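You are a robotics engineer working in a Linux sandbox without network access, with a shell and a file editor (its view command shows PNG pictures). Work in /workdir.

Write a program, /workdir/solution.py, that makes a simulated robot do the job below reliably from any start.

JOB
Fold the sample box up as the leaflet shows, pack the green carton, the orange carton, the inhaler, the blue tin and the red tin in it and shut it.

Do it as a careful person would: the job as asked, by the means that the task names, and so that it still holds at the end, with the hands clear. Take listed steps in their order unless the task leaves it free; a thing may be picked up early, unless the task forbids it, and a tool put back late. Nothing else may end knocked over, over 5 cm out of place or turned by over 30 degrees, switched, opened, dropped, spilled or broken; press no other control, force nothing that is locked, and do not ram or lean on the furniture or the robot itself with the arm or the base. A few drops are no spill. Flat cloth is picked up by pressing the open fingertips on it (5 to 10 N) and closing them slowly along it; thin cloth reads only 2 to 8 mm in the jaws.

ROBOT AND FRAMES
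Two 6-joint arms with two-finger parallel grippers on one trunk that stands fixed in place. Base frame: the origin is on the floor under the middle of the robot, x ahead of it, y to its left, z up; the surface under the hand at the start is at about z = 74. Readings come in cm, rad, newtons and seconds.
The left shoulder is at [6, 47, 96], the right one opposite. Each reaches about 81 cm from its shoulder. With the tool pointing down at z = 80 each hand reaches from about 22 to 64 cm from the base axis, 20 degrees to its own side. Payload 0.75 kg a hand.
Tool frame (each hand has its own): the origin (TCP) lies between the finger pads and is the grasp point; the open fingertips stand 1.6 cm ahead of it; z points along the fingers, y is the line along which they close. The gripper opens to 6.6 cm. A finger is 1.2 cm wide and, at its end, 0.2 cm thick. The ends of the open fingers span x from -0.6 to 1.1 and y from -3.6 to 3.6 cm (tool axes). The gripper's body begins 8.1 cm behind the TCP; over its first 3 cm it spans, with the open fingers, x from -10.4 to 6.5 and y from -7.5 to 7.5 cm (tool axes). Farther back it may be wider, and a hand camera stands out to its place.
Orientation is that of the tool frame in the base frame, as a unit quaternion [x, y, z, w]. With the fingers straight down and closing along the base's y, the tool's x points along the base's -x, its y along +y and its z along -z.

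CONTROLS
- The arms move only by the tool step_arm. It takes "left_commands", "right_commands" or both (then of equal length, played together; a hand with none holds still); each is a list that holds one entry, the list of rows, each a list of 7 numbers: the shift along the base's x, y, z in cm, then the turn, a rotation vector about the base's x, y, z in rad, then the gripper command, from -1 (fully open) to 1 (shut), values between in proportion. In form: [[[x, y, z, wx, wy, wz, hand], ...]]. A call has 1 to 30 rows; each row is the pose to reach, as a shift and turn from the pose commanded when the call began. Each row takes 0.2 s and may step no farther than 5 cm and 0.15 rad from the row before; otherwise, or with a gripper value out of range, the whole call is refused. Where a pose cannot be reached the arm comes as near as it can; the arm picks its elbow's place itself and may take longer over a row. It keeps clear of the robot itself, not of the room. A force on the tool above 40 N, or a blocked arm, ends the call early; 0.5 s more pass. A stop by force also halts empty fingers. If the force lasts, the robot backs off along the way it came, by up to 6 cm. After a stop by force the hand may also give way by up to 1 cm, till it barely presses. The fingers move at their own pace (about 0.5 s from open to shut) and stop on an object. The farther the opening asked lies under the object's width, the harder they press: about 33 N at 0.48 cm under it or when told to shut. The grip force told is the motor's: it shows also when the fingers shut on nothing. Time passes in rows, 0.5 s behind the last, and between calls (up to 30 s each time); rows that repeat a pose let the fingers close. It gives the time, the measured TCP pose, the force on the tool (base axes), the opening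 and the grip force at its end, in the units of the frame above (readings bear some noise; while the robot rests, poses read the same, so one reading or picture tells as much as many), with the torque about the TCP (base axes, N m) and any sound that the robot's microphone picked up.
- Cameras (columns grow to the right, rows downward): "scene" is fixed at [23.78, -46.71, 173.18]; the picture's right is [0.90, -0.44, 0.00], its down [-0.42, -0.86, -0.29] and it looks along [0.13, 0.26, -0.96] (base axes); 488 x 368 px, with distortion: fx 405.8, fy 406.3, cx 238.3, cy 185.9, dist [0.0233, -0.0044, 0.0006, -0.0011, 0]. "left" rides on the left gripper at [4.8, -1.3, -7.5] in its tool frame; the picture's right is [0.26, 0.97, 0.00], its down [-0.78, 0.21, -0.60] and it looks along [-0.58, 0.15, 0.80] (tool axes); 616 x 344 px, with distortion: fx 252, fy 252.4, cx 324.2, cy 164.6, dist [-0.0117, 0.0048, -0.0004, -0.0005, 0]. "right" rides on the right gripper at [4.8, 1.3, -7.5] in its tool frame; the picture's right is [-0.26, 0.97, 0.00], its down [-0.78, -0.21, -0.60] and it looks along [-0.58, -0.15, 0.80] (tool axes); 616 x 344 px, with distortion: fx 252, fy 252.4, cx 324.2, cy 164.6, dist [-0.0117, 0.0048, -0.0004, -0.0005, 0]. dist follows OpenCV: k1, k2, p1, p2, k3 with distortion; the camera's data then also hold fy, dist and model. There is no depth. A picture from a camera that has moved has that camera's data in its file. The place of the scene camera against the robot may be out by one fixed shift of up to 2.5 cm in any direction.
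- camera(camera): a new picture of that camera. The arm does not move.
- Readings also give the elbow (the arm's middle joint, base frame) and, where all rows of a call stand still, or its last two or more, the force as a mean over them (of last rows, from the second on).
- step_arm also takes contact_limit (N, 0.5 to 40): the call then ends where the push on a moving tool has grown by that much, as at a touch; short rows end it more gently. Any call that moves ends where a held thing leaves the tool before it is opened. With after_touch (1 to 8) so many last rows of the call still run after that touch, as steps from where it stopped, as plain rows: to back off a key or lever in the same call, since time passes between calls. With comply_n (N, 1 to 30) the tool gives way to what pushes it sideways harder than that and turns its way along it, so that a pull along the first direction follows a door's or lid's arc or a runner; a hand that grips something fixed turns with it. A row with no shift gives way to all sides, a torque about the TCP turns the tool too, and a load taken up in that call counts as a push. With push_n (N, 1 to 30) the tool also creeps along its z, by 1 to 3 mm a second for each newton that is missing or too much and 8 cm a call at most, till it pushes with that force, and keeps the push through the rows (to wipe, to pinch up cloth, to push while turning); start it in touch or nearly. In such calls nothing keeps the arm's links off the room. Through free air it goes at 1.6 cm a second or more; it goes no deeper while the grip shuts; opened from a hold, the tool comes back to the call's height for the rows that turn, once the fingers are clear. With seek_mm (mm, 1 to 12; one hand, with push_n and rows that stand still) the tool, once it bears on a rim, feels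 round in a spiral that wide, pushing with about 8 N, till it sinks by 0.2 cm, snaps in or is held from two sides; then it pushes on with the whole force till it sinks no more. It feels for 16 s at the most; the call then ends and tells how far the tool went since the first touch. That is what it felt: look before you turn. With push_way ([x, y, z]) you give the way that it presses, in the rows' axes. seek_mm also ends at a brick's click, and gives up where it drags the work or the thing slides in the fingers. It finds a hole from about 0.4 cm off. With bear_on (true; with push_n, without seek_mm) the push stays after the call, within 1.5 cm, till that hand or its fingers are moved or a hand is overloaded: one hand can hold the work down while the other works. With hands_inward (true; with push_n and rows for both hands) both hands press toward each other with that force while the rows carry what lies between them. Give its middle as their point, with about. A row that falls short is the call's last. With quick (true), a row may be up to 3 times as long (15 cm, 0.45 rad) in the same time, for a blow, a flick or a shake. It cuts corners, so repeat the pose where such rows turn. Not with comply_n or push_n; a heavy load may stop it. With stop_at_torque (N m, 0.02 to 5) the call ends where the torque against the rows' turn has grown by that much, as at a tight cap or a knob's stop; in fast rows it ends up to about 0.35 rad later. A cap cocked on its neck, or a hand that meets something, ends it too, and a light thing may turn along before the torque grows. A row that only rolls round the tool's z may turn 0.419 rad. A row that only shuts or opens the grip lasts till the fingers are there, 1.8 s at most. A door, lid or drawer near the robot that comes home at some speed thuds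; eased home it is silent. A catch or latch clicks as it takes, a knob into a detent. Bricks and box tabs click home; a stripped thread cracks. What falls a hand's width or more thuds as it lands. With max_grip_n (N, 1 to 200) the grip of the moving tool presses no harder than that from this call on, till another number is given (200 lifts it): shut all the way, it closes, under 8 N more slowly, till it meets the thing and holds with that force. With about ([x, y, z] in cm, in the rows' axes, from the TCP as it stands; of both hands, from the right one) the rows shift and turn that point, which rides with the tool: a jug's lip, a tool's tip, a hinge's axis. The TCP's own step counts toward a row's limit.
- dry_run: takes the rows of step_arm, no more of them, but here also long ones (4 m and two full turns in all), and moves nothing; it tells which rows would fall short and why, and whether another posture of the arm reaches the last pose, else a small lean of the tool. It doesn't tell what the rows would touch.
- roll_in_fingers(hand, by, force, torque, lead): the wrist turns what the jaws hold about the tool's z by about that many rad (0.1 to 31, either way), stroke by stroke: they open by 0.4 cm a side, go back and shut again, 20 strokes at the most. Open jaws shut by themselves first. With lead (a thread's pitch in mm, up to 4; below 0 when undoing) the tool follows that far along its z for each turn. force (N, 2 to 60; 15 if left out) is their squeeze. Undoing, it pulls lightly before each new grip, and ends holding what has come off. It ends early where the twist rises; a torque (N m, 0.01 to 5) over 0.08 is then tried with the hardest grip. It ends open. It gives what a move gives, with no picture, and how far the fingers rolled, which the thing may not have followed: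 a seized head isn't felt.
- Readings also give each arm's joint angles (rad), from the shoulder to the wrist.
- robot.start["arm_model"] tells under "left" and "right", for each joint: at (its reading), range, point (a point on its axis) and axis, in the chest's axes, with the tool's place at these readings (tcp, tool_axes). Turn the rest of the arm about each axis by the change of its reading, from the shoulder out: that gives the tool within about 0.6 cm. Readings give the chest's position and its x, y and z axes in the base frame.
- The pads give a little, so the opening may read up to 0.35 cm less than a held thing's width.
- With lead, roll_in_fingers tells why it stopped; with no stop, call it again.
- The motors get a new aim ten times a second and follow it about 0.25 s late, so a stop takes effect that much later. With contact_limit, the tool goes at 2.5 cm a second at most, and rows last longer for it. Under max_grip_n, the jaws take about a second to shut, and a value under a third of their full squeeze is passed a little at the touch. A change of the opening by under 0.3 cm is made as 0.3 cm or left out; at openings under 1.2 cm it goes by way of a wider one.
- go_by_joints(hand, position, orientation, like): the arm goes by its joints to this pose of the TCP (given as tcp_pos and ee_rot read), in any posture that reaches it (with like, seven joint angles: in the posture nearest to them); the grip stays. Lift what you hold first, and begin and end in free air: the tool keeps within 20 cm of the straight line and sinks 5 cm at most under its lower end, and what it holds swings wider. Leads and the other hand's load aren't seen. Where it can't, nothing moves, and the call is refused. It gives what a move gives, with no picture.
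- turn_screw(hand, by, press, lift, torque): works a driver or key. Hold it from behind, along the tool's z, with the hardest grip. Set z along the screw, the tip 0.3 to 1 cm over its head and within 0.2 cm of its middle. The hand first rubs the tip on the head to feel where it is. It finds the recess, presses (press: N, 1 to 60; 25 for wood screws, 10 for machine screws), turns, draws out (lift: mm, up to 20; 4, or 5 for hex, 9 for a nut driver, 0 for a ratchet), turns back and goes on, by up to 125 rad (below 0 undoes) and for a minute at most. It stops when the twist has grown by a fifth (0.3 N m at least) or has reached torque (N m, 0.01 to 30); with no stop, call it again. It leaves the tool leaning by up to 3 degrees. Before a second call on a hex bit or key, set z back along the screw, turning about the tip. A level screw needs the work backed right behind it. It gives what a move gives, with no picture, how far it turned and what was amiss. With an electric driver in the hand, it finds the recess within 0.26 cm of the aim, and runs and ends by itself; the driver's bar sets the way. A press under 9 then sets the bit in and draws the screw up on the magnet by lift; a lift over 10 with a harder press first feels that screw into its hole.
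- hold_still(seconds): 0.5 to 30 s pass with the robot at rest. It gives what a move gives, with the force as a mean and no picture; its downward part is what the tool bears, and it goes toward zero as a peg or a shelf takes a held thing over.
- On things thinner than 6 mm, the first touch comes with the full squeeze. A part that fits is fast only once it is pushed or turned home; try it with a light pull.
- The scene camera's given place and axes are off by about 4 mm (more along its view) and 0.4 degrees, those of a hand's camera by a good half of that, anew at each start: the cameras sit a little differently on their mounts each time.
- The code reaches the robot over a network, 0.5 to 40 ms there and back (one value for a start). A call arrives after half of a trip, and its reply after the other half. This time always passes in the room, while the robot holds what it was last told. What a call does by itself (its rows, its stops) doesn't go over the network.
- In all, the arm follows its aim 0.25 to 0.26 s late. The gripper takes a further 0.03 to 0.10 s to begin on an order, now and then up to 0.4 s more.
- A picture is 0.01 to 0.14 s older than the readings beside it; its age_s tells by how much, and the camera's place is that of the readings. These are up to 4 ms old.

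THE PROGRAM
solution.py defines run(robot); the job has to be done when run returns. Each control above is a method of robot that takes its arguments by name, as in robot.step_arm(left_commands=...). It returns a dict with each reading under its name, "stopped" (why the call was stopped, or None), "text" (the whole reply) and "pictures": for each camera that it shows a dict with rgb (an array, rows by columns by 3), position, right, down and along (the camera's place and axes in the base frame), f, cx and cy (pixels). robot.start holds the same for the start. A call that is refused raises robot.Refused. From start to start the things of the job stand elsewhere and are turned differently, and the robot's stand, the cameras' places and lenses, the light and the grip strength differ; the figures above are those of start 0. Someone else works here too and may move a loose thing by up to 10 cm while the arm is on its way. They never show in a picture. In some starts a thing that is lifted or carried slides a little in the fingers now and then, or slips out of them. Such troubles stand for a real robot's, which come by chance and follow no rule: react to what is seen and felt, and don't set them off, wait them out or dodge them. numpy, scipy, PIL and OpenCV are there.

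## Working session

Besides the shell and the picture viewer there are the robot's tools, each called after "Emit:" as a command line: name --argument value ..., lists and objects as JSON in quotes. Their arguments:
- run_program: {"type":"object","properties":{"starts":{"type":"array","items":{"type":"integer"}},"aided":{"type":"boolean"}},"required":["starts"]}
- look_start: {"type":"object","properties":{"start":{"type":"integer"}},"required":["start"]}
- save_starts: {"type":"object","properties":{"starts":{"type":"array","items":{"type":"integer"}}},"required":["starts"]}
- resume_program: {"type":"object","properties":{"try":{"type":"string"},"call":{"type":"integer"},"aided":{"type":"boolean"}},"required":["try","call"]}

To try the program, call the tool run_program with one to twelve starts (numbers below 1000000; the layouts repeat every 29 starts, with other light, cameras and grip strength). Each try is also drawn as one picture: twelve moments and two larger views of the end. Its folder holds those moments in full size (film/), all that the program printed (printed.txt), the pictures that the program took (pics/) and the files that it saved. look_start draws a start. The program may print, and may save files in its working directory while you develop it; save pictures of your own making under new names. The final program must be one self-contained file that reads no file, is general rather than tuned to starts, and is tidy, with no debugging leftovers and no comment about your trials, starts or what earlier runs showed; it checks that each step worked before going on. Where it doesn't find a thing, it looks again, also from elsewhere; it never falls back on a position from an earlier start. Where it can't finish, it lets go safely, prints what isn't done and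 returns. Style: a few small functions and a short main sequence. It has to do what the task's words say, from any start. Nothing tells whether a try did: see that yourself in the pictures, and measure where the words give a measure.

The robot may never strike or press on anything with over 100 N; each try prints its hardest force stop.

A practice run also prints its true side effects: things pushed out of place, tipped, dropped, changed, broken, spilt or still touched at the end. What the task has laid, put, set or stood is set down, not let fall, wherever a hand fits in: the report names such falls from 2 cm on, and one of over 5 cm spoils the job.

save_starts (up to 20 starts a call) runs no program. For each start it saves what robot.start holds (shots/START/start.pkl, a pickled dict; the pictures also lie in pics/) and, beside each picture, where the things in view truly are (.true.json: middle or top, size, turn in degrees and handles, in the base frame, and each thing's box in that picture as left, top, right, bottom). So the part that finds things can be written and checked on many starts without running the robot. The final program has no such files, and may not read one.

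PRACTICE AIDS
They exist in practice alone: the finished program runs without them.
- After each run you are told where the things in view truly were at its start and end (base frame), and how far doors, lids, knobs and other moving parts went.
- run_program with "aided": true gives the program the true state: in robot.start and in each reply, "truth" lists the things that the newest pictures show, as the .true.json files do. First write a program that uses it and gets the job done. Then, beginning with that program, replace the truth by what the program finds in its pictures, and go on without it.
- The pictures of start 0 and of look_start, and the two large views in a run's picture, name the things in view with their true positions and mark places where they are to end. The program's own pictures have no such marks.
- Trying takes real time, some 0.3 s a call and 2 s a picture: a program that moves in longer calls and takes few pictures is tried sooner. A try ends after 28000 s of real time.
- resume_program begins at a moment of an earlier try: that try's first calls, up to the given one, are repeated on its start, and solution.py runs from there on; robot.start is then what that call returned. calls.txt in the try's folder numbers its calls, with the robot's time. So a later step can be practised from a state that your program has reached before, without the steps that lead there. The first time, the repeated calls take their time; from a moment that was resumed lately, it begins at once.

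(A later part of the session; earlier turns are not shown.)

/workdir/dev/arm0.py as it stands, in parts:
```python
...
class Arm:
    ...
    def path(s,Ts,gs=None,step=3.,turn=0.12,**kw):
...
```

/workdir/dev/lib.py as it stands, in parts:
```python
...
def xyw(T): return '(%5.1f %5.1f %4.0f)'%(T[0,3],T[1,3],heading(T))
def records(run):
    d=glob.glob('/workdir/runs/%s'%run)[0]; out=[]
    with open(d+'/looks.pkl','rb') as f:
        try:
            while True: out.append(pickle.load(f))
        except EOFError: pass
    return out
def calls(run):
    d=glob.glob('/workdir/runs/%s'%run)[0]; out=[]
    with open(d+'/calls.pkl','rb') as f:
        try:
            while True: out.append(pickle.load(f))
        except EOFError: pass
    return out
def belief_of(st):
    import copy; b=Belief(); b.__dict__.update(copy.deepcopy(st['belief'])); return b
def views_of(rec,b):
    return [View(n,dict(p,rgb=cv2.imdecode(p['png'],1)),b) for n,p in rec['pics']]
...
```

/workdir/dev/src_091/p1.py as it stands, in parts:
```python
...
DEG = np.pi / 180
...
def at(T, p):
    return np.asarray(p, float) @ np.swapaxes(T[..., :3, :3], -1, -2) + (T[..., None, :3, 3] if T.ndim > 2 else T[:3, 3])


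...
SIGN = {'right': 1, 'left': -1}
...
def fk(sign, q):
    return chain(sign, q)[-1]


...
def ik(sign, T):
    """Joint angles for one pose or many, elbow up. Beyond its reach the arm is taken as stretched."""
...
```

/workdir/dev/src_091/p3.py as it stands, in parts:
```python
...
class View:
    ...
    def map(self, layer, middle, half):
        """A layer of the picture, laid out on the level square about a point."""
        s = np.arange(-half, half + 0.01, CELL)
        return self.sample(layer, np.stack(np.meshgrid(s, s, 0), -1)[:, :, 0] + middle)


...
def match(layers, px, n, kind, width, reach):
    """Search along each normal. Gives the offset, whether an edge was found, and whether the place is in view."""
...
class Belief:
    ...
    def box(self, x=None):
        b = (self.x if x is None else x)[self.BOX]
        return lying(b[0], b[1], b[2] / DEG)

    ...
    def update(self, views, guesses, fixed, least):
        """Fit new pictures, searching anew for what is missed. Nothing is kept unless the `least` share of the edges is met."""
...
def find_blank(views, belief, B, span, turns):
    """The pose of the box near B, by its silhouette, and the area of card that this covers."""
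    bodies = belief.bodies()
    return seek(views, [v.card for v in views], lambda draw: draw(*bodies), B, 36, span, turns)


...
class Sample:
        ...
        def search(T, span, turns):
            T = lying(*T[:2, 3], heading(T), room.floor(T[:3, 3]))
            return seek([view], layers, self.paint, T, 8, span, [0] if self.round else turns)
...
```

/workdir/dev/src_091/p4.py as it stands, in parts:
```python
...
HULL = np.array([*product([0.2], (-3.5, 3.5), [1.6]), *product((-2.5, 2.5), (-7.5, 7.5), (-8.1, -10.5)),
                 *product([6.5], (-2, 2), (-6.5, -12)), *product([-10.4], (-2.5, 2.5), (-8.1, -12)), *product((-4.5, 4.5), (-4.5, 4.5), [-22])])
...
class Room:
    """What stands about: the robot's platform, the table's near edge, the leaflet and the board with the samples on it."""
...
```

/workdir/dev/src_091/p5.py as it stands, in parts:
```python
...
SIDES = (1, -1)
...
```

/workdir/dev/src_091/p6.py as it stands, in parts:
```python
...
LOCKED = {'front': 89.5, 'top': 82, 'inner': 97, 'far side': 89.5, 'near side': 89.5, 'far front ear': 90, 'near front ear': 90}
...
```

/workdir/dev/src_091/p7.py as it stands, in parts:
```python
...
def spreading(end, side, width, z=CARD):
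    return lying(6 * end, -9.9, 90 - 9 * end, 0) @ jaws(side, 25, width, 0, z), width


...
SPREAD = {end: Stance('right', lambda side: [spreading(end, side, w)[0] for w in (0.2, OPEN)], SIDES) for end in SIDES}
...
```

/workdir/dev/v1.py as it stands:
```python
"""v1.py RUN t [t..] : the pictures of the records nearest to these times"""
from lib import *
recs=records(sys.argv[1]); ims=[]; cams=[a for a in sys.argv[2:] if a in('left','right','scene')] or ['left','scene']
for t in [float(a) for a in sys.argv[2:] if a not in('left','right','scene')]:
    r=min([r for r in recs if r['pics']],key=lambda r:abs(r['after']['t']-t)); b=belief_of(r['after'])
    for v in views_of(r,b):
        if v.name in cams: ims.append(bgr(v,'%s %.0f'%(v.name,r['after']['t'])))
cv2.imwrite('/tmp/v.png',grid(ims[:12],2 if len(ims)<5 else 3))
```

```bash
cd /workdir/dev; python cl.py 091_start85 996 1011 | cut -c1-230; cat lib.py | head -60
```

```text
996.4 r press n18 push=10 (5.9 -10.4 0.5) (6.8 -4.6 3.2) w6.49 g0 F(-1 -1 13) [39.6 -9.8 2.3 t0] front=89 top=83 inner=96 flap=69 FS=89 FFE=90 FBE=149 FW=98 NS=89 NFE=90 NBE=62 NW=92 
997.8 r press n4 push=4 (5.6 -10.1 0.5) (6.0 -7.5 1.7) w2.96 g0 F(9 5 2) [39.4 -9.6 2.9 t0] FBE=94 
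998.9 r act n3  (6.3 -10.5 8.5) (6.8 -7.7 9.8) w3.03 g0 F(0 -1 -5) [39.4 -9.5 2.9 t0] FBE=83 
1000.6 r travel n6  (-3.5 -9.1 13.6) (-2.4 -2.6 13.6) w6.60 g0 F(2 1 -5) [39.4 -9.5 2.9 t0]  
1006.7 r travel n27  (-5.8 -9.9 11.0) (-5.8 -10.0 11.0) w0.14 g0 F(7 4 -2) [39.4 -9.5 2.9 t0] NW=91 
1008.5 r travel n7  (-5.9 -10.2 11.0) (-5.9 -10.3 11.0) w0.14 g0 F(8 5 -2) [39.4 -9.5 2.9 t0]  
1010.4 r travel n7  (-6.0 -10.3 10.8) (-5.9 -10.4 10.8) w0.14 g0 F(1 0 2) [39.4 -9.5 2.9 t0]  
import glob,os,sys,pickle,json,time
for _f in sorted(glob.glob('/workdir/src/p[0-9].py')): exec(compile(open(_f).read(),_f,'exec'),globals())
np.set_printoptions(precision=2,suppress=True,linewidth=170)
def things(n):
    T={}
    for f in glob.glob(f'/workdir/shots/{n}/pics/*.true.json'):
        for t in json.load(open(f))['things']: T[t['name']]=t
    return T
def grid(ims,n):
    ims=list(ims); h=max(i.shape[0] for i in ims); w=max(i.shape[1] for i in ims)
    ims=[cv2.copyMakeBorder(i,0,h-i.shape[0],0,w-i.shape[1],0) for i in ims]
    while len(ims)%n: ims.append(ims[0]*0)
    return np.vstack([np.hstack(ims[i:i+n]) for i in range(0,len(ims),n)])
def xyw(T): return '(%5.1f %5.1f %4.0f)'%(T[0,3],T[1,3],heading(T))
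def records(run):
    d=glob.glob('/workdir/runs/%s'%run)[0]; out=[]
    with open(d+'/looks.pkl','rb') as f:
        try:
            while True: out.append(pickle.load(f))
        except EOFError: pass
    return out
def calls(run):
    d=glob.glob('/workdir/runs/%s'%run)[0]; out=[]
    with open(d+'/calls.pkl','rb') as f:
        try:
            while True: out.append(pickle.load(f))
        except EOFError: pass
    return out
def belief_of(st):
    import copy; b=Belief(); b.__dict__.update(copy.deepcopy(st['belief'])); return b
def views_of(rec,b):
    return [View(n,dict(p,rgb=cv2.imdecode(p['png'],1)),b) for n,p in rec['pics']]
def bgr(v,label=''):
    im=np.ascontiguousarray(v.pic['rgb'][:,:,::-1]); cv2.putText(im,label,(4,16),0,0.55,(255,0,255),2); return im
def load_pic(f):
    j=json.load(open(f[:-4]+'.json')); j=j.get('camera',j) if isinstance(j.get('camera'),dict) else j
    j['rgb']=cv2.imread(f)[:,:,::-1].copy(); return j

TRUE = {'front': 'front wall', 'top': 'wall top', 'inner': 'inner wall', 'back': 'back wall', 'lid': 'lid', 'flap': 'lid flap'}
for _a, _b in (('far', 'left'), ('near', 'right')):
    TRUE.update({_a + ' side': _b + ' side', _a + ' front ear': _b + ' front ear', _a + ' back ear': _b + ' back ear', _a + ' wing': _b + ' lid wing'})
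SHORT = {n: ''.join(w[0] for w in n.split()).upper() if ' ' in n else n for n in TRUE}
```

```bash
cd /workdir/dev; cat > t1.py <<'E'
from lib import *
recs=records('091_start85'); r=min(recs,key=lambda r:abs(r['after']['t']-1001)); st=r['after']; b=belief_of(st); print(st.keys())
room=Room(); room.__dict__.update(st['room'])
B=b.box(); print(xyw(B), b.x[:6]/DEG)
print(SPREAD[-1].choices, SPREAD[-1].room(room,B))
for side in SIDES:
    for z in (0.3,3,6.5,9.5,11):
        T=B@spreading(-1,side,0.2,z)[0]; print(side,z,ik(1,T))
for t,name,kw,r,br,who in calls('091_start85'):
    if 1000<t<1011: print(t,np.round(r['right_joint angles'],2))
E
python t1.py; python - <<'E'
import pickle
s=pickle.load(open('/workdir/shots/27/start.pkl','rb'))
print([j['range'] for j in s['arm_model']['right']['joints']] if 'joints' in s['arm_model']['right'] else s['arm_model']['right'])
E
```

```text
dict_keys(['job', 'arms', 'belief', 'room', 't', 'step', 'truth', 'fresh'])
( 39.6  -9.4    3) [-0.23 -0.18 -0.06  0.65 -0.66 -4.78]
[(1,), (-1,)] [1.58 6.63]
1 0.3 [0.56 0.49 2.1  0.85 0.55 2.75]
1 3 [0.56 0.42 2.11 0.77 0.61 2.85]
1 6.5 [0.56 0.32 2.1  0.68 0.68 2.96]
1 9.5 [0.56 0.25 2.08 0.62 0.76 3.05]
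1 11 [0.56 0.21 2.06 0.59 0.8  3.09]
-1 0.3 [ 0.55  0.5   2.09  0.84  0.56 -0.38]
-1 3 [ 0.55  0.42  2.09  0.76  0.61 -0.29]
-1 6.5 [ 0.55  0.33  2.08  0.67  0.69 -0.18]
-1 9.5 [ 0.55  0.26  2.06  0.61  0.77 -0.09]
-1 11 [ 0.55  0.22  2.05  0.58  0.8  -0.05]
1000.6 [ 0.8   0.39  0.    1.61 -0.02  1.15  0.99]
1006.7 [0.56 0.23 0.   2.05 0.57 0.82 3.05]
1008.5 [0.55 0.22 0.   2.07 0.58 0.82 3.06]
1010.4 [0.54 0.22 0.   2.08 0.61 0.8  3.06]
{'at': [0.91351, 0.31049, 0.0, 1.24704, -0.00017, 1.5989, 0.90949], 'range': [[-3.05433, 3.05433], [-1.81514, 1.22173], [0.0, 0.0], [0.03491, 3.10669], [-3.05433, 3.05433], [-1.8326, 2.19911], [-3.05433, 3.05433]], 'point': [[6.0, -47.0, -4.81], [6.0, -47.0, 0.0], [6.0, -47.0, 0.0], [15.06, -35.26, 26.75], [27.28, -19.43, 27.01], [33.39, -11.51, 27.15], [33.3, -11.63, 16.67]], 'axis': [[0.0, 0.0, 1.0], [-0.7916, 0.611, 0.0], [0.0, 0.0, 0.0], [-0.7916, 0.611, 0.0], [0.6109, 0.7916, 0.0133], [-0.7916, 0.611, -0.0002], [-0.0088, -0.0119, -0.9999]], 'slides': [False, False, False, False, False, False, False], 'tcp': [33.22, -11.75, 7.17], 'tool_axes': [[-1.0, -0.0032, 0.0081], [-0.0033, 0.9999, -0.0118], [-0.008, -0.0119, -0.9999]]}
```

```bash
cd /workdir/dev; python cl.py 091_start89 1405 1443 | cut -c1-200; python v1.py 091_start89 1410 1442 left right scene
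```

```text
1405.5 l act n6  (-1.2 1.2 1.2) (1.9 1.2 1.3) w3.08 g17 F(-1 -2 3) [28.9 -11.6 23.0 t0] front=89 top=90 inner=89 back=43 lid=22 flap=73 FS=90 FFE=90 FBE=86 FW=90 NS=91 NFE=90 NBE=89 NW=96 
1406.8 l act n4 max_=200 (-1.7 1.3 1.0) (2.2 1.3 1.1) w3.83 g0 F(0 -0 3) [28.9 -11.6 23.0 t0]  
1408.3 l act n5  (-1.7 2.1 9.3) (2.1 2.1 9.3) w3.85 g0 F(-1 -2 -5) [28.9 -11.6 23.0 t0]  
1410.0 l travel n6  (-3.3 9.1 15.8) (3.3 9.2 15.8) w6.60 g0 F(-0 -0 -5) [28.9 -11.6 23.0 t0]  
1414.5 l travel n15  (15.4 11.5 6.8) (15.8 18.1 6.8) w6.60 g0 F(0 -1 3) [28.9 -11.6 23.0 t0]  
1415.8 l take n3  (16.7 12.0 3.8) (16.7 17.4 3.8) w5.40 g0 F(-2 9 2) [28.9 -11.6 23.0 t0]  
1416.6 l land n1  (17.2 12.0 1.7) (17.2 17.4 1.7) w5.40 g0 F(-2 8 2) [28.9 -11.6 23.0 t0]  
1418.1 l press n5 push=4 (17.1 12.3 0.8) (17.1 17.7 0.9) w5.35 g0 F(-2 5 9) [28.9 -11.6 23.0 t0]  
1418.8 l take n1  (17.1 12.2 0.9) (17.1 17.6 1.0) w5.40 g0 F(-2 6 -1) [28.9 -11.6 23.0 t0]  
1421.3 l take n5 max_=20 (17.1 13.4 1.3) (17.2 15.8 1.3) w2.35 g17 F(-0 1 1) [28.9 -11.6 23.0 t0]  
1425.9 l act n20  (-1.5 9.1 7.8) (0.7 9.0 7.8) w2.30 g17 F(3 19 -0) [29.1 -20.1 26.1 t0] back=41 
1426.6 l settle n1  (-1.6 9.1 7.7) (0.7 9.0 7.7) w2.30 g17 F(-1 -2 4) [29.2 -20.2 26.1 t0]  
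1427.3 l settle n1  (-1.3 9.2 7.3) (1.0 9.1 7.3) w2.30 g18 F(-1 -5 2) [29.2 -20.2 26.1 t0]  
1429.0 l act n6  (-1.3 8.0 4.7) (1.0 7.9 4.7) w2.35 g19 F(2 11 23) [29.4 -20.6 26.1 t0] back=40 
1430.5 l act n4 max_=200 (-1.7 9.1 1.8) (1.3 8.9 1.8) w3.00 g0 F(-2 -15 10) [29.4 -20.6 26.1 t0]  
1432.1 l act n5  (-1.5 9.9 9.4) (1.5 9.8 9.4) w3.00 g0 F(0 -2 -6) [29.4 -20.6 26.1 t0]  
1433.8 l travel n6  (0.7 17.6 15.6) (7.3 17.3 15.6) w6.60 g0 F(-0 -12 -2) [29.4 -20.6 26.1 t0]  
1438.9 l travel n10  (16.7 42.0 22.6) (23.0 40.2 22.3) w6.60 g0 F(3 -7 -1) [29.4 -20.6 26.1 t0]  
1440.6 r travel n6  (-4.1 -22.1 25.4) (-9.7 -18.7 25.4) w6.60 g0 F(-2 0 1) [29.4 -20.6 26.1 t0]  
1442.3 l travel n6  (16.7 42.1 22.6) (23.0 40.2 22.3) w6.60 g0 F(2 -6 0) [29.4 -20.6 26.1 t0]  
```

View /tmp/v.png

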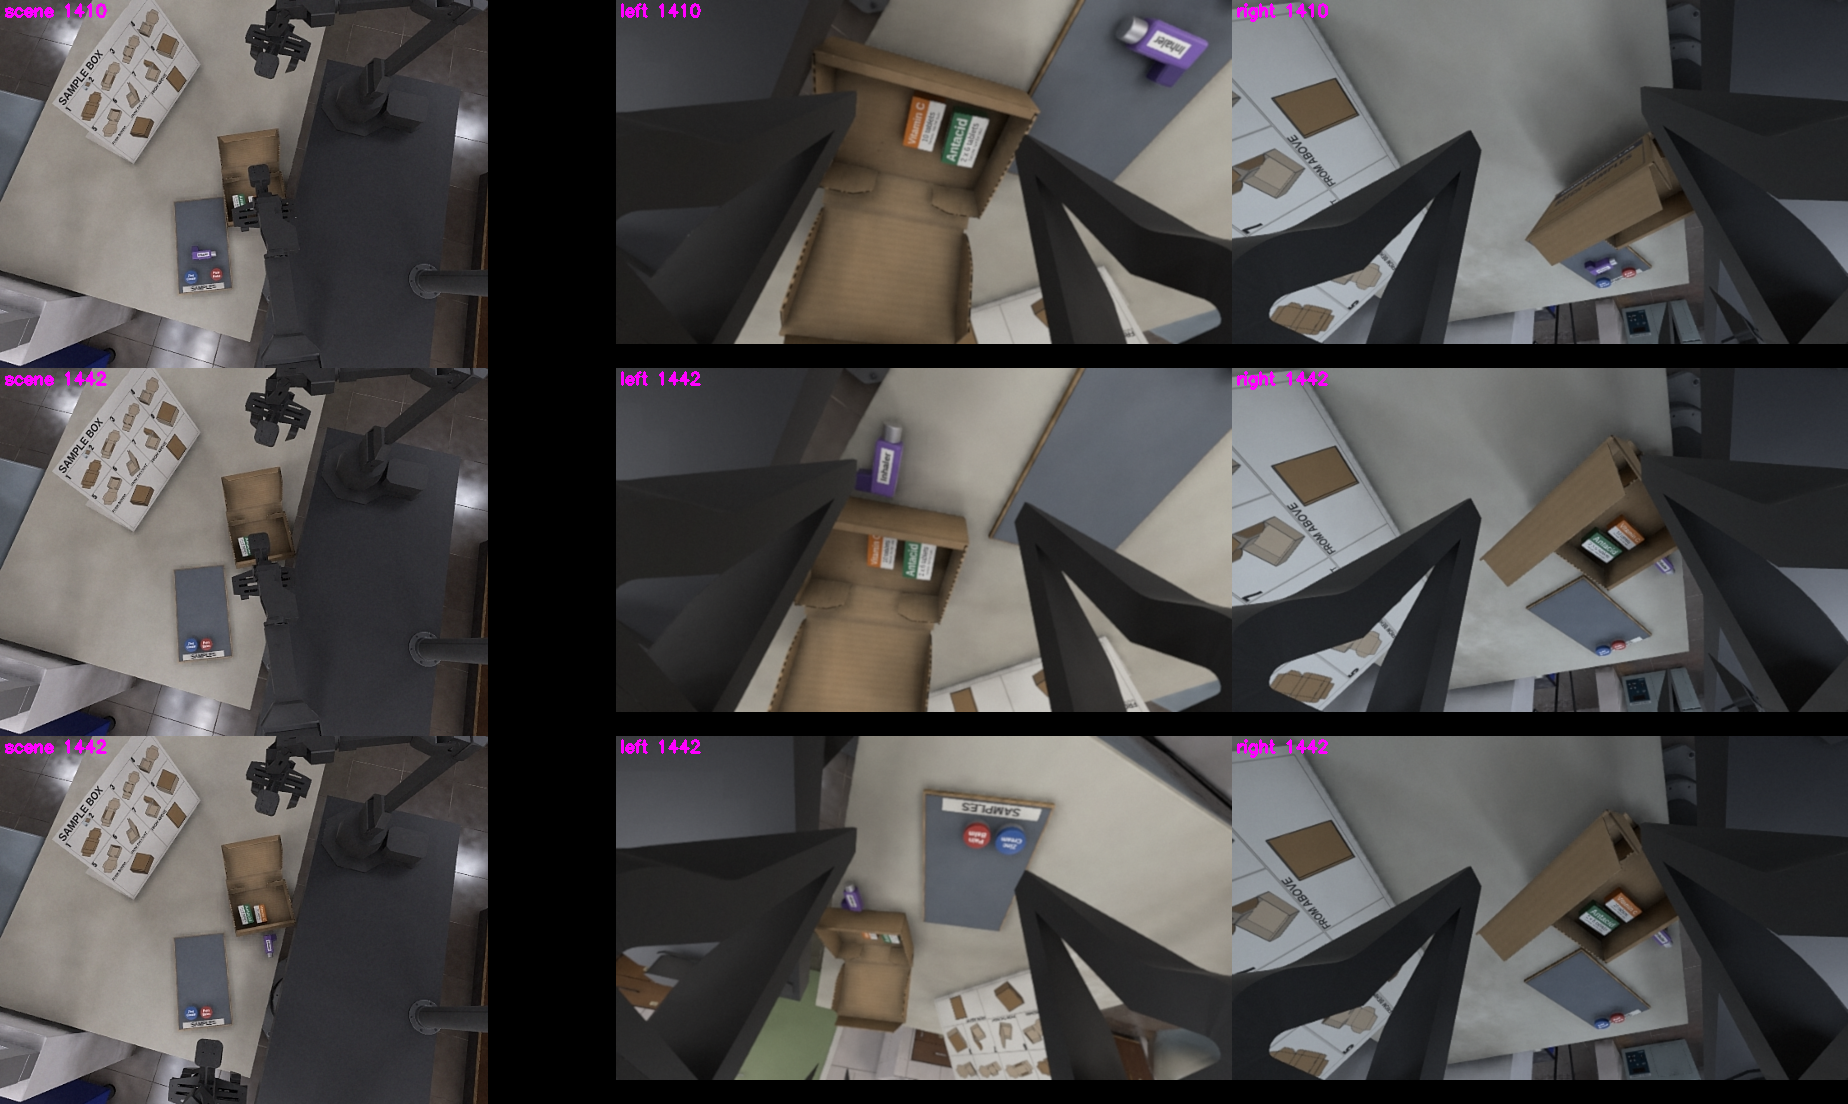

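```bash
cd /workdir/dev; cat > t2.py <<'E'
from lib import *
for d in sorted(glob.glob('/workdir/runs/08[6-9]_*')+glob.glob('/workdir/runs/09*')):
    run=os.path.basename(d); last=None; out=[]
    try: cs=calls(run)
    except Exception: continue
    for t,name,kw,r,br,who in cs:
        m=re.match(r'\((\S+) (\S+) (\S+)\) tilt',br)
        if m:
            p=np.array(list(map(float,m.groups())))
            if last is not None and norm(p[:2]-last[:2])>3 and not who.startswith('carry') and 'press' not in who: out.append('%.0f %s %s'%(t,who,np.round(p-last,1)))
            last=p
    recs=records(run); seen={}
    for r in recs:
        tr=r['after']['truth']
        if r['after']['step']>=5 if isinstance(r['after']['step'],int) else 'pack' in str(r['after']['step']) or 'shut' in str(r['after']['step']): break
        for n in ('green carton','orange carton','inhaler','blue tin','red tin','sample board','sample box leaflet'):
            if n in tr:
                p=np.array(tr[n].get('middle'))[:2]
                if n in seen and norm(p-seen[n])>1.5: out.append('%.0f %s %s'%(r['after']['t'],n,np.round(p-seen[n],1)))
                seen[n]=p
    if out: print(run,'; '.join(out))
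E
python t2.py; sed -n 1,80p harness.py | cut -c1-200
```

```text
# ================================================================ DEV HARNESS
import pickle, time, sys, os, traceback, copy, resource
np.set_printoptions(precision=2, suppress=True, linewidth=170)
TRUE = {'front': 'front wall', 'top': 'wall top', 'inner': 'inner wall', 'back': 'back wall', 'lid': 'lid', 'flap': 'lid flap'}
for _a, _b in (('far', 'left'), ('near', 'right')):
    TRUE.update({_a + ' side': _b + ' side', _a + ' front ear': _b + ' front ear', _a + ' back ear': _b + ' back ear', _a + ' wing': _b + ' lid wing'})
SHORT = {n: ''.join(w[0] for w in n.split()).upper() if ' ' in n else n for n in TRUE}
LOG = None


def log(*a):
    print(*a, file=LOG, flush=True)


def xyw(T):
    return '(%.1f %.1f %.1f)' % (T[0, 3], T[1, 3], heading(T))


class Proxy:
    def __init__(s, robot):
        s._r, s.start, s.Refused, s.t, s.truth, s.pics = robot, robot.start, robot.Refused, robot.start.get('t', 0), {}, []
        s.calls, s.fresh = open('calls.pkl', 'wb'), {}
        s.note(robot.start)

    def note(s, r):
        s.t = r.get('t', s.t)
        for t in r.get('truth') or []:
            s.truth[t['name'].replace('sample box ', '')] = t
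            s.fresh[t['name'].replace('sample box ', '')] = s.t

    def __getattr__(s, name):
        f = getattr(s._r, name)

        def call(**kw):
            r = f(**kw)
            s.note(r)
            if name == 'camera':
                p = dict(r['pictures'][kw['camera']])
                p['png'] = cv2.imencode('.png', p.pop('rgb'))[1]
                s.pics.append((kw['camera'], p))
            else:
                pickle.dump((s.t, name, kw, {k: v for k, v in r.items() if k not in ('pictures', 'truth', 'arm_model')}, brief(s), sys._getframe(2).f_code.co_name), s.calls)
                s.calls.flush()
                ex = [l[:150] for l in r['text'].split('\n') if 'reach' in l or l.startswith('heard')]
                if r.get('stopped') or ex:
                    log('   ! %.1f' % s.t, re.sub(r'stopped in |; the commanded.*|\(the readings.*| on the tool passed its limit', '', r.get('stopped') or '')[:110], *[e.replace('hand out of reach, ap
            return r
        return call


def tbox(robot):
    b = robot.truth.get('sample box')
    if b:
        yaw = (b['yaw'] - 180) * DEG
        ax = [robot.truth[n] for n in ('front wall', 'back wall', 'left side', 'right side') if robot.fresh.get(n) == robot.fresh['sample box']]
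        if ax:
            yaw += (np.arctan2(ax[0]['axis'][1], ax[0]['axis'][0]) - yaw + np.pi / 4) % (np.pi / 2) - np.pi / 4
        return lying(*b['centre'][:2], yaw / DEG)


def brief(robot):
    B = tbox(robot)
    if B is None:
        return ''
    return xyw(B) + ' tilt %s ' % robot.truth['sample box']['tilt'] + ' '.join('%s=%.0f' % (SHORT[n], robot.truth[m]['now']) for n, m in TRUE.items() if m in robot.truth and abs(robot.truth[m]['now'])


def compare(job):
    robot, B = job.robot, tbox(job.robot)
    s = xyw(job.box())
    if B is None:
        return s + ' ' + ' '.join('%s=%.0f' % (SHORT[n], job.angle(n)) for n in TRUE if abs(job.angle(n)) > 1)
    s += ' off ' + xyw(inv(B) @ job.box())
    for n, m in TRUE.items():
        if m in robot.truth and (abs(robot.truth[m]['now']) > 1 or abs(job.angle(n)) > 1):
            d = job.angle(n) - robot.truth[m]['now']
            s += ' %s=%.0f' % (SHORT[n], robot.truth[m]['now']) + ('(%+.0f)' % d + '*' * int(abs(d) > 8) if abs(d) > 2.5 else '')
    return sTraceback (most recent call last):
  File "/workdir/dev/t2.py", line 18, in <module>
    p=np.array(tr[n].get('middle'))[:2]
      ~~~~~~~~~~~~~~~~~~~~~~~~~~~~~^^^^
IndexError: too many indices for array: array is 0-dimensional, but 1 were indexed
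```

```bash
cd /workdir/dev; sed -i "s/get('middle')/get('centre')/; s/'sample box leaflet'/'leaflet'/" t2.py; python t2.py
```

```text
086_start14 1113 travel [-1.9  8.8 17.8]
089_start31 590 green carton [-1.5  3. ]; 590 orange carton [-0.9  3.2]; 590 inhaler [-0.4  3.4]; 590 blue tin [0.4 3.3]; 590 red tin [0.2 3.9]; 597 sample board [-0.6  3.4]; 926 green carton [-0.7  3.1]; 926 orange carton [-0.4  3.2]; 926 inhaler [0.1 3.4]; 926 blue tin [0.7 3.2]; 926 red tin [0.5 3.7]; 969 sample board [0.  3.3]
089_start50 318 travel [ -4.7 -30.2  -3.4]
090_start60 1335 travel [-0.2 10.8  1.1]; 1371 travel [-1.3  3.7  6.6]; 1432 travel [ -1.3   5.2 -26.6]; 1467 lower_lid [-2.2 -2.1 -3. ]; 589 green carton [-1.2  3. ]; 589 orange carton [-0.8  3.1]; 589 inhaler [-0.3  3.3]; 589 blue tin [0.4 3.2]; 589 red tin [0.2 3.7]; 597 sample board [-0.4  3.3]
090_start67 1502 travel [-2.8  4.2  7.5]; 1510 travel [  5.6 -26.2  69.3]
091_start89 1426 act [ 0.2 -8.5  3.1]
```

```bash
cd /workdir/dev; cat > t3.py <<'E'
from lib import *
N=('green carton','orange carton','inhaler','blue tin','red tin','sample board')
for d in sorted(glob.glob('/workdir/runs/08[6-9]_*')+glob.glob('/workdir/runs/09*')):
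    run=os.path.basename(d); out=[]; seen={}
    try: recs=records(run)
    except Exception: continue
    for r in recs:
        tr=r['after']['truth']
        for n in N:
            if n in tr and r['after']['fresh'][n]>r['after']['t']-2:
                p=np.array(tr[n]['centre'])
                if n in seen and 1<norm(p-seen[n][0])<11 and seen[n][0][2]>75.6 and p[2]>75.6 and r['after']['t']>800: out.append('%.0f-%.0f %s %s'%(seen[n][1],r['after']['t'],n,np.round(p-seen[n][0],1)))
                seen[n]=p,r['after']['t']
    if out: print(run,'; '.join(out))
E
python t3.py; python v1.py 091_start89 1414.5 left; grep -n "1414\|1425\|1429" ../runs/091_start89/log.txt ../runs/091_start89/calls.txt | cut -c1-300
```

```text
086_start14 1106-1120 green carton [0.3 1.8 0. ]; 1106-1120 orange carton [-0.1  3.4  0. ]; 1106-1120 inhaler [-0.7  4.8  0. ]; 1106-1120 blue tin [-0.3  6.6  0. ]; 1106-1120 red tin [-1.9  6.1  0. ]
086_start21 1130-1143 green carton [ 2.4 -3.2 -0.1]
089_start31 910-926 green carton [-0.7  3.1  0. ]; 910-926 orange carton [-0.4  3.2  0. ]; 910-926 inhaler [0.1 3.4 0. ]; 823-926 blue tin [0.7 3.2 0. ]; 910-926 red tin [0.5 3.7 0. ]
089_start41 1114-1125 orange carton [4.  3.5 0. ]; 1155-1168 inhaler [ 1.7 -1.1  0. ]
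089_start52 1150-1154 blue tin [1.7 2.1 0. ]; 1154-1164 blue tin [3.4 4.4 0. ]
090_start60 1304-1329 red tin [ 1.4  0.9 -0.1]
090_start67 1263-1321 green carton [1.  4.2 0. ]; 1321-1383 green carton [0.5 1.2 0. ]; 1439-1450 green carton [0.  1.2 0. ]
091_start78 1122-1132 blue tin [-6.5  5.7  0. ]
091_start89 1414-1442 red tin [2.7 1.3 0. ]
091_start99 1164-1173 blue tin [5.1 4.1 0. ]
../runs/091_start89/log.txt:180:  locate 1414.5 inhaler (40.0 8.0 -157.0) in box (17.0 13.9 180.0) off (-0.4 0.0 2.0) z 75.8 tilt 0
../runs/091_start89/calls.txt:947:947 1414.5 s step_arm
../runs/091_start89/calls.txt:948:948 1414.5 s camera
../runs/091_start89/calls.txt:954:954 1425.9 s step_arm
../runs/091_start89/calls.txt:957:957 1429.0 s step_arm
```

```bash
cd /workdir; python dev/lg.py 091_start78 1100 1170 | cut -c1-330;  python dev/lg.py 091_start99 1150 1200 | cut -c1-330; python dev/lg.py 089_start41 1100 1180 | cut -c1-330; cd dev; python cl.py 091_start78 1118 1135 | cut -c1-200
```

```text
##### 091_start78  t1118;
  1117.7 inhaler (25.5 -9.5 84.6) in box (-4.7 1.1 90.1) off (0.1 0.8 -1.4) z 75.2 tilt 0
  1117.7 blue tin (54.2 6.5 84.0) in box (22.4 19.8 89.5) off (0.2 0.4 -3.0) z 75.8 tilt 0
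  1122.0 blue tin (53.8 6.5 84.0) in box (21.9 19.7 89.5) off (0.1 0.8 -3.0) z 75.8 tilt 0 take blue tin (-30, 240, 0, -30, 1.0, 1.4, 0.1) opening 2.59 dz 0.42  t1132;
  1131.5 blue tin (47.8 12.5 84.0) in box (15.2 25.2 89.5) off (0.3 0.3 8.0) z 75.8 tilt 0
  1134.9 blue tin (47.5 12.2 84.0) in box (15.0 24.9 89.5) off (0.0 0.5 8.0) z 75.8 tilt 0 take blue tin (-20, 280, 0, -30, 1.7, 1.4, 1.1) opening 3.67 dz 0.53  t1154;
  1153.8 blue tin (32.4 -16.2 14.6) in box (2.8 -4.8 20.1) off (-0.4 -0.1 5.6) z 75.2 tilt 0
  1153.8 red tin (55.0 14.0 84.0) in box (22.4 27.4 89.5) off (0.4 0.0 -3.0) z 75.8 tilt 0
  1157.9 red tin (54.5 13.8 84.0) in box (21.9 27.1 89.5) off (0.1 0.5 -3.0) z 75.8 tilt 0 take red tin (-30, 220, 0, -30, 1.0, 2.0, 0.1) opening 3.25 dz 0.11

##### 091_start99  t1161;
  1160.7 inhaler (26.0 -10.2 94.9) in box (-4.7 0.7 86.0) off (-0.4 -1.0 -4.1) z 75.2 tilt 0
  1160.7 blue tin (39.5 18.5 164.0) in box (13.2 27.0 155.1) off (1.6 0.4 177.0) z 75.8 tilt 0
  1163.9 blue tin (38.8 18.8 164.0) in box (12.5 27.3 155.1) off (0.8 0.4 177.0) z 75.8 tilt 0 take blue tin (-30, 140, 0, -30, 1.0, 2.0, 1.2) opening 2.6 dz 0.12  t1173;
  1172.7 blue tin (44.2 22.5 164.0) in box (18.6 30.2 155.2) off (1.2 0.2 177.0) z 75.8 tilt 0
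  1179.4 blue tin (44.2 21.8 164.0) in box (18.5 29.4 155.2) off (1.4 -0.5 177.0) z 75.8 tilt 0 take blue tin (-30, 300, 0, -30, 1.6, 2.0, 3.1) opening 3.66 dz 0.21

##### 089_start41  t1110;
  1109.8 green carton (35.4 -9.0 -91.9) in box (4.3 2.0 -91.7) off (0.1 0.7 0.1) z 75.2 tilt 0
  1109.8 orange carton (45.5 30.8 -12.0) in box (14.3 41.8 -11.8) off (1.0 0.1 1.0) z 75.8 tilt 0
  1114.0 orange carton (45.2 30.8 -10.0) in box (14.1 41.8 -9.8) off (0.8 0.0 3.0) z 75.8 tilt 0 take orange carton (-10, 0, 0, -10, 1.4, 1.8, 0.7) opening 1.97 dz 1.84  t1125;
  1124.8 orange carton (49.2 34.2 -14.0) in box (18.2 45.3 -13.8) off (0.8 0.0 -2.0) z 75.8 tilt 0
  1127.3 orange carton (49.2 34.2 -12.0) in box (18.2 45.3 -11.8) off (0.8 0.0 -0.0) z 75.8 tilt 0 take orange carton (0, 0, 0, -10, 1.8, 1.8, 0.5) opening 3.06 dz 0.95  t1150;
  1150.3 orange carton (31.1 -9.5 -94.2) in box (0.1 1.5 -94.0) off (0.2 0.8 -4.2) z 75.2 tilt 0
  1150.3 inhaler (44.2 24.0 -8.0) in box (13.1 35.0 -7.8) off (0.8 -0.0 5.0) z 75.8 tilt 0
  1154.7 inhaler (44.5 24.0 -12.0) in box (13.3 35.0 -11.8) off (1.0 0.0 1.0) z 75.8 tilt 0 take inhaler (10, 0, 0, 10, 1.4, 2.0, 2.4) opening 2.31 dz 0.86 !1164.4[l held thing left the tool attempts]  t1168;
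  1167.6 inhaler (46.0 23.0 -24.0) in box (14.9 34.1 -23.7) off (0.8 0.2 -3.0) z 75.8 tilt 0
  1170.2 inhaler (46.0 23.0 -24.0) in box (14.9 34.1 -23.7) off (0.8 0.2 -3.0) z 75.8 tilt 0 take inhaler (20, 0, 0, 20, 1.5, 2.0, 2.5) opening 2.31 dz 0.65
1122.0 l travel n14  (17.6 19.0 5.7) (20.9 24.7 5.7) w6.60 g0 F(2 -1 4) [30.7 -11.3 -5.1 t0] front=90 top=82 inner=97 back=39 lid=30 flap=69 FS=89 FFE=90 FBE=86 FW=90 NS=89 NFE=90 NBE=85 NW=93 
1123.0 l take n2  (19.5 17.2 3.6) (22.8 22.9 3.6) w6.60 g0 F(-9 7 2) [30.7 -11.3 -5.1 t0]  
1123.8 l land n1  (20.7 16.6 2.0) (24.0 22.2 2.0) w6.60 g0 F(-10 7 3) [30.7 -11.3 -5.1 t0]  
1125.3 l press n5 push=4 (20.5 16.8 1.2) (23.8 22.5 1.2) w6.59 g0 F(-2 0 12) [30.7 -11.3 -5.1 t0]  
1126.1 l take n1  (20.7 16.7 1.4) (24.0 22.4 1.4) w6.60 g0 F(-8 5 2) [30.7 -11.3 -5.1 t0]  
1128.4 l take n5 max_=20 (22.0 18.2 1.7) (23.3 20.5 1.7) w2.59 g0 F(-6 4 1) [30.7 -11.3 -5.1 t0]  
1129.4 l let_go n2 max_=200 (21.6 17.6 1.7) (23.7 21.1 1.7) w4.10 g0 F(-4 3 3) [30.7 -11.3 -5.1 t0]  
1130.2 l let_go n1  (21.9 17.5 4.0) (24.0 21.0 4.0) w4.10 g0 F(10 -6 -5) [30.7 -11.3 -5.1 t0]  
1131.5 l let_go n4  (21.7 17.6 11.7) (23.7 21.1 11.7) w4.10 g0 F(0 -1 -5) [30.7 -11.3 -5.1 t0]  
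1134.9 l travel n11  (12.8 21.2 6.5) (11.7 27.7 6.5) w6.60 g0 F(1 -2 4) [30.7 -11.3 -5.1 t0]  
```

```bash
cd /workdir/dev; cat > t4.py <<'E'
from lib import *
rows=[]
def marg(T):
    P=at(T,HULL); m=np.maximum(P[..., 0] - np.where(HULL[:, 2] > 0, 20.3, 19), np.minimum(P[..., 2] - 85, 4 * (P[..., 2] - 85))); k=m.argmin(); return m[k],k,P[k]
ok=[]
for d in sorted(glob.glob('/workdir/runs/08[0-9]_*')+glob.glob('/workdir/runs/09*')):
    run=os.path.basename(d)
    try: cs=calls(run)
    except Exception: continue
    for t,name,kw,r,br,who in cs:
        side='left' if 'left_commands' in kw else 'right'
        q=np.delete(r[side+'_joint angles'],2); T=fk(SIGN[side],q); m,k,P=marg(T)
        if "meet the robot" in r['text']:
            s=re.search(r'body; short by (\S+)',r['text'])
            print(run,'%.0f'%t,side[0],who[:7],'short',s and s[1],'m %.1f'%m,HULL[k],P.round(1),'tcp',T[:3,3].round(1),'z',T[:3,2],'x',T[:3,0])
        elif m<0.5: ok.append((m,run,t,side[0],who[:7],HULL[k],P.round(1),T[:3,3].round(1),T[:3,0]))
ok.sort(key=lambda x:x[0]); print(len(ok))
seen=set()
for o in ok:
    if (o[1],o[3]) not in seen and len(seen)<14: seen.add((o[1],o[3])); print('ok %.1f'%o[0],*o[1:])
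E
python t4.py | cut -c1-200 | tail -50
```

```text
089_start31 963 l let_go short 1.7 m -2.0 [ 6.5 -2.  -6.5] [ 17.  -13.9  82.1] tcp [ 23.9 -14.1  75.7] z [ 0.07 -0.34 -0.94] x [-1.   -0.02 -0.06]
089_start31 1014 l press short 1.5 m -1.9 [ 6.5 -2.  -6.5] [ 17.1 -13.6  82.2] tcp [ 24.1 -14.   75.8] z [ 0.06 -0.35 -0.93] x [-1.   -0.01 -0.06]
089_start31 1015 l let_go short 1.7 m -1.9 [ 6.5 -2.  -6.5] [ 17.1 -13.6  82.2] tcp [ 24.1 -14.   75.8] z [ 0.06 -0.35 -0.93] x [-1.   -0.01 -0.06]
089_start31 1066 l press short 1.4 m -1.9 [ 6.5 -2.  -6.5] [ 17.1 -13.5  81.9] tcp [ 24.  -13.7  75.6] z [ 0.06 -0.34 -0.94] x [-1.   -0.01 -0.06]
089_start31 1066 l let_go short 1.5 m -1.9 [ 6.5 -2.  -6.5] [ 17.1 -13.4  81.9] tcp [ 24.  -13.7  75.5] z [ 0.06 -0.34 -0.94] x [-1.   -0.01 -0.06]
089_start43 181 r travel short 0.6 m -2.3 [0.2 3.5 1.6] [ 18.  -24.6  83.7] tcp [ 21.2 -26.   85.3] z [ 0.03  0.02 -1.  ] x [-0.45 -0.89 -0.03]
089_start43 184 r travel short 2.5 m -2.8 [0.2 3.5 1.6] [ 17.5 -24.5  83.4] tcp [ 20.7 -25.9  85.1] z [ 0.02  0.   -1.  ] x [-0.45 -0.89 -0.01]
089_start43 186 r travel short 2.9 m -2.7 [0.2 3.5 1.6] [ 17.6 -24.   83.4] tcp [ 20.8 -25.5  85.1] z [ 0.03  0.02 -1.  ] x [-0.45 -0.89 -0.03]
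089_start43 189 r travel short 2.9 m -2.8 [0.2 3.5 1.6] [ 17.5 -24.5  83.5] tcp [ 20.7 -25.9  85.2] z [ 0.03  0.02 -1.  ] x [-0.44 -0.9  -0.04]
089_start43 196 r travel short 1.8 m -2.2 [ 0.2 -3.5  1.6] [ 18.1 -24.3  83. ] tcp [ 21.1 -26.2  84.7] z [ 0.04  0.03 -1.  ] x [0.46 0.89 0.04]
089_start43 197 r let_go short 0.5 m -2.2 [ 0.2 -3.5  1.6] [ 18.1 -24.4  82.9] tcp [ 21.1 -26.2  84.6] z [ 0.04  0.03 -1.  ] x [0.46 0.89 0.04]
089_start43 203 r travel short 2.7 m -2.3 [ 0.2 -3.5  1.6] [ 18.  -24.4  83.7] tcp [ 20.9 -26.2  85.3] z [ 0.03  0.01 -1.  ] x [0.45 0.89 0.02]
089_start43 204 r travel short 0.4 m -2.4 [ 0.2 -3.5  1.6] [ 17.9 -24.4  83.7] tcp [ 20.9 -26.1  85.3] z [ 0.03  0.01 -1.  ] x [0.45 0.89 0.02]
089_start43 206 r travel short 0.4 m -2.5 [ 0.2 -3.5  1.6] [ 17.8 -24.4  83.6] tcp [ 20.8 -26.2  85.3] z [ 0.03  0.01 -1.  ] x [0.45 0.89 0.02]
089_start43 209 r travel short 3.0 m -2.7 [ 0.2 -3.5  1.6] [ 17.6 -24.4  83.5] tcp [ 20.6 -26.2  85.2] z [ 0.02  0.01 -1.  ] x [0.45 0.89 0.02]
089_start43 217 r travel short 2.5 m -2.6 [0.2 3.5 1.6] [ 17.7 -24.3  83.6] tcp [ 20.9 -25.7  85.3] z [ 0.03  0.02 -1.  ] x [-0.44 -0.9  -0.03]
089_start43 219 r travel short 3.0 m -2.5 [0.2 3.5 1.6] [ 17.8 -24.3  83.4] tcp [ 20.9 -25.8  85.1] z [ 0.03  0.02 -1.  ] x [-0.45 -0.89 -0.03]
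089_start43 222 r travel short 2.7 m -2.6 [0.2 3.5 1.6] [ 17.7 -24.2  83.6] tcp [ 20.9 -25.6  85.3] z [ 0.04  0.02 -1.  ] x [-0.45 -0.89 -0.04]
089_start43 230 r travel short 2.7 m -2.7 [ 0.2 -3.5  1.6] [ 17.6 -24.5  83.5] tcp [ 20.6 -26.2  85.1] z [ 0.03  0.02 -1.  ] x [0.45 0.89 0.03]
089_start43 237 r travel short 2.6 m -2.4 [0.2 3.5 1.6] [ 17.9 -24.4  83.5] tcp [ 21.  -25.8  85.2] z [ 0.03  0.02 -1.  ] x [-0.45 -0.89 -0.03]
090_start82 862 r press short 0.1 m 0.2 [  2.5   7.5 -10.5] [ 19.2 -33.4  77.3] tcp [ 32.3 -33.3  76.1] z [ 0.74 -0.13 -0.66] x [-0.19 -0.98 -0.02]
090_start82 863 r press short 1.2 m -0.0 [  2.5   7.5 -10.5] [ 19.  -33.4  77.1] tcp [ 32.  -33.3  75.7] z [ 0.74 -0.13 -0.66] x [-0.18 -0.98 -0.01]
091_start89 1034 l press short 1.1 m -1.6 [ 6.5  2.  -6.5] [ 17.4 -11.   80.4] tcp [ 25.1 -13.2  75.5] z [ 0.15 -0.32 -0.93] x [-0.96 -0.26 -0.07]
091_start89 1035 l let_go short 1.6 m -1.6 [ 6.5  2.  -6.5] [ 17.4 -11.1  80.5] tcp [ 25.2 -13.3  75.6] z [ 0.15 -0.32 -0.93] x [-0.96 -0.26 -0.07]
091_start89 1076 l press short 0.9 m -1.3 [ 6.5  2.  -6.5] [ 17.7 -12.1  80.4] tcp [ 25.3 -14.9  75.5] z [ 0.13 -0.33 -0.93] x [-0.98 -0.19 -0.07]
091_start89 1077 l let_go short 1.7 m -1.3 [ 6.5  2.  -6.5] [ 17.7 -12.1  80.4] tcp [ 25.3 -14.9  75.5] z [ 0.13 -0.33 -0.93] x [-0.98 -0.19 -0.07]
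091_start89 1161 l press short 0.4 m -2.1 [ 6.5  2.  -6.5] [ 16.9 -10.9  80.4] tcp [ 24.8 -12.5  75.6] z [ 0.19 -0.32 -0.93] x [-0.94 -0.34 -0.07]
091_start89 1239 l press short 1.1 m -1.6 [ 6.5  2.  -6.5] [ 17.4 -11.1  80.3] tcp [ 25.1 -13.3  75.5] z [ 0.16 -0.33 -0.93] x [-0.96 -0.26 -0.07]
091_start89 1240 l let_go short 1.6 m -1.6 [ 6.5  2.  -6.5] [ 17.4 -11.1  80.3] tcp [ 25.1 -13.3  75.5] z [ 0.16 -0.33 -0.93] x [-0.96 -0.26 -0.07]
091_start89 1448 l take short 0.6 m 0.4 [ 0.2 -3.5  1.6] [20.7 -9.  77.8] tcp [24.  -7.6 79.1] z [ 0.01 -0.34 -0.94] x [-0.31  0.89 -0.32]
091_start89 1458 l take short 1.1 m 0.1 [ 0.2 -3.5  1.6] [20.4 -8.6 78.2] tcp [23.7 -7.2 79.4] z [ 0.02 -0.33 -0.94] x [-0.32  0.89 -0.32]
091_start89 1459 l let_go short 0.4 m 0.1 [ 0.2 -3.5  1.6] [20.4 -8.6 77.8] tcp [23.7 -7.2 79.1] z [ 0.01 -0.33 -0.94] x [-0.32  0.89 -0.32]
091_start89 1469 l take short 1.8 m 0.0 [ 0.2 -3.5  1.6] [20.3 -8.2 78.7] tcp [23.6 -6.6 80. ] z [ 0.03 -0.33 -0.94] x [-0.36  0.87 -0.32]
091_start89 1481 l press short 1.0 m -2.4 [ 2.5 -7.5 -8.1] [16.6 -4.6 83.8] tcp [23.8 -8.7 76.1] z [-0.06 -0.31 -0.95] x [-0.13  0.95 -0.3 ]
091_start89 1482 l let_go short 1.5 m -2.4 [ 2.5 -7.5 -8.1] [16.6 -4.6 83.7] tcp [23.8 -8.7 76. ] z [-0.06 -0.31 -0.95] x [-0.13  0.95 -0.3 ]
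374
ok -2.7 082_start12 1046.0 r carry [ 0.2 -3.5  1.6] [ 17.6 -12.3  80.8] [ 21.1 -12.7  82.3] [ 0.07  1.   -0.03]
ok -2.4 091_start89 1430.5 l act [ 2.5 -7.5 -8.1] [ 16.6 -11.2  84.3] [ 25.4 -12.1  77.3] [-0.32  0.93 -0.17]
ok -2.1 089_start31 961.1 l land [ 6.5 -2.  -6.5] [ 16.9 -13.9  82.5] [ 23.8 -14.2  76.1] [-1.   -0.01 -0.06]
ok -1.9 091_start109 1004.3 l act [ 2.5  7.5 -8.1] [17.1 -8.2 84.5] [ 25.  -10.1  76.5] [-0.2  -0.92  0.33]
ok -1.6 090_start67 1276.0 r travel [-2.5 -7.5 -8.1] [ 17.4 -38.3  84.4] [ 25.7 -31.1  81.8] [0.07 0.57 0.82]
ok -1.4 090_start72 227.8 r press [ 2.5  7.5 -8.1] [ 17.6 -32.4  83.4] [ 25.8 -30.7  75.8] [-0.13 -0.99 -0.03]
ok -1.3 086_start14 172.8 r stroke [ 2.5  7.5 -8.1] [ 17.7 -31.5  84.6] [ 25.9 -29.7  77.1] [-0.13 -0.99 -0.05]
ok -1.3 086_start14 1234.1 l act [ 2.5 -7.5 -8.1] [17.7 -0.3 84.5] [25.6 -0.3 76.5] [-0.31  0.95  0.01]
ok -1.3 091_start85 1226.5 l let_go [ 6.5  2.  -6.5] [17.7 -7.2 81. ] [ 24.5 -11.1  75.8] [-1.   -0.04 -0.02]
ok -1.3 080_start14 207.5 r press [ 2.5  7.5 -8.1] [ 17.7 -31.7  83.4] [ 26.  -30.1  75.9] [-0.15 -0.99 -0.04]
ok -1.2 082_start1 789.8 r travel [ 0.2 -3.5  1.6] [ 19.1 -11.5  80.6] [ 22.6 -12.6  82. ] [0.24 0.97 0.03]
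ok -0.8 082_start7 93.2 r press [ 2.5  7.5 -8.1] [ 18.2 -23.1  84. ] [ 26.  -23.9  75.9] [-0.41 -0.91  0.  ]
ok -0.8 089_start43 91.2 r press [ 2.5  7.5 -8.1] [ 18.2 -24.6  84.1] [ 26.  -24.1  75.9] [-0.3  -0.95 -0.03]
ok -0.7 082_start2 1206.1 r press [  2.5   7.5 -10.5] [ 18.3 -22.6  83.3] [ 26.6 -15.4  76.1] [-0.09 -0.81 -0.57]
```

```bash
cd /workdir/dev; sed -n 232,254p ../src/p3.py; sed -n 80,200p harness.py | grep -n "look\|debug\|share" | head -20; cat > t5.py <<'E'
from lib import *
recs=records('091_start89'); r=min([r for r in recs if r['pics']],key=lambda r:abs(r['after']['t']-1442.3)+(len(r['pics'])<6))
print(r.keys(),len(r['pics']))
b=belief_of(r['before']); vs=views_of(r,b)[:3]; print(xyw(b.box()))
for sel in ([0],[1],[2],[0,1],[0,1,2]):
    t=time.time(); T,a=find_blank([vs[i] for i in sel],b,b.box(),12,range(-24,25,4)); print(sel,xyw(T),a,time.time()-t)
print(b.update(vs,{},LOCKED,0.55),b.share,xyw(b.box()))
E
python t5.py
```

```text
def block(x, y, z):
    return np.array(list(product(x, y, z)), float)


def disc(radius, z):
    return np.array([(*polar(angle, radius), height) for angle in range(0, 360, 20) for height in z])


BOARD = block((-7.9, 7.9), (-13.9, 13.9), [0])


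def find_blank(views, belief, B, span, turns):
    """The pose of the box near B, by its silhouette, and the area of card that this covers."""
    bodies = belief.bodies()
    return seek(views, [v.card for v in views], lambda draw: draw(*bodies), B, 36, span, turns)


def find_angle(views, belief, name, guess):
    """The angle of a crease, by the box's silhouette."""
    B, angles = belief.box(), np.arange(-30, 109, 3.)
    middle = at(B, (0, -6, 0))
17:    with open('looks.pkl', 'ab') as f:
23:_look = Job.look
26:def _logged_look(job, *a, **k):
30:    out = _look(job, *a, **k)
31:    log('look %.1f' % job.robot.t, compare(job), '| %.2f' % getattr(job.belief, 'share', 0) + ' again' * (len(job.robot.pics) > 3 and CURRENT[0] > 0))
41:        record(job, 'look', before, (a, k))
62:    log('> take', sample.name, JOB[0].debug)
72:Job.look = _logged_look
119:        for folder in [g for pat in str(CONFIG['resume']).split(',') for g in glob.glob('/workdir/runs/%s*/looks.pkl' % pat)]:
dict_keys(['kind', 'before', 'after', 'args', 'pics']) 6
( 29.8 -11.5   23)
[0] ( 30.5 -22.2   27) 480.4084167480469 0.06084465980529785
[1] ( 30.8 -23.5   23) 1011.7979125976562 0.060703277587890625
[2] ( 32.5 -23.2   15) 303.9296569824219 0.058983802795410156
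[0, 1] ( 31.0 -23.0   23) 1446.861083984375 0.1149446964263916
[0, 1, 2] ( 31.0 -23.0   23) 1742.5419921875 0.1777188777923584
False 0.55 ( 29.8 -11.5   23)
```

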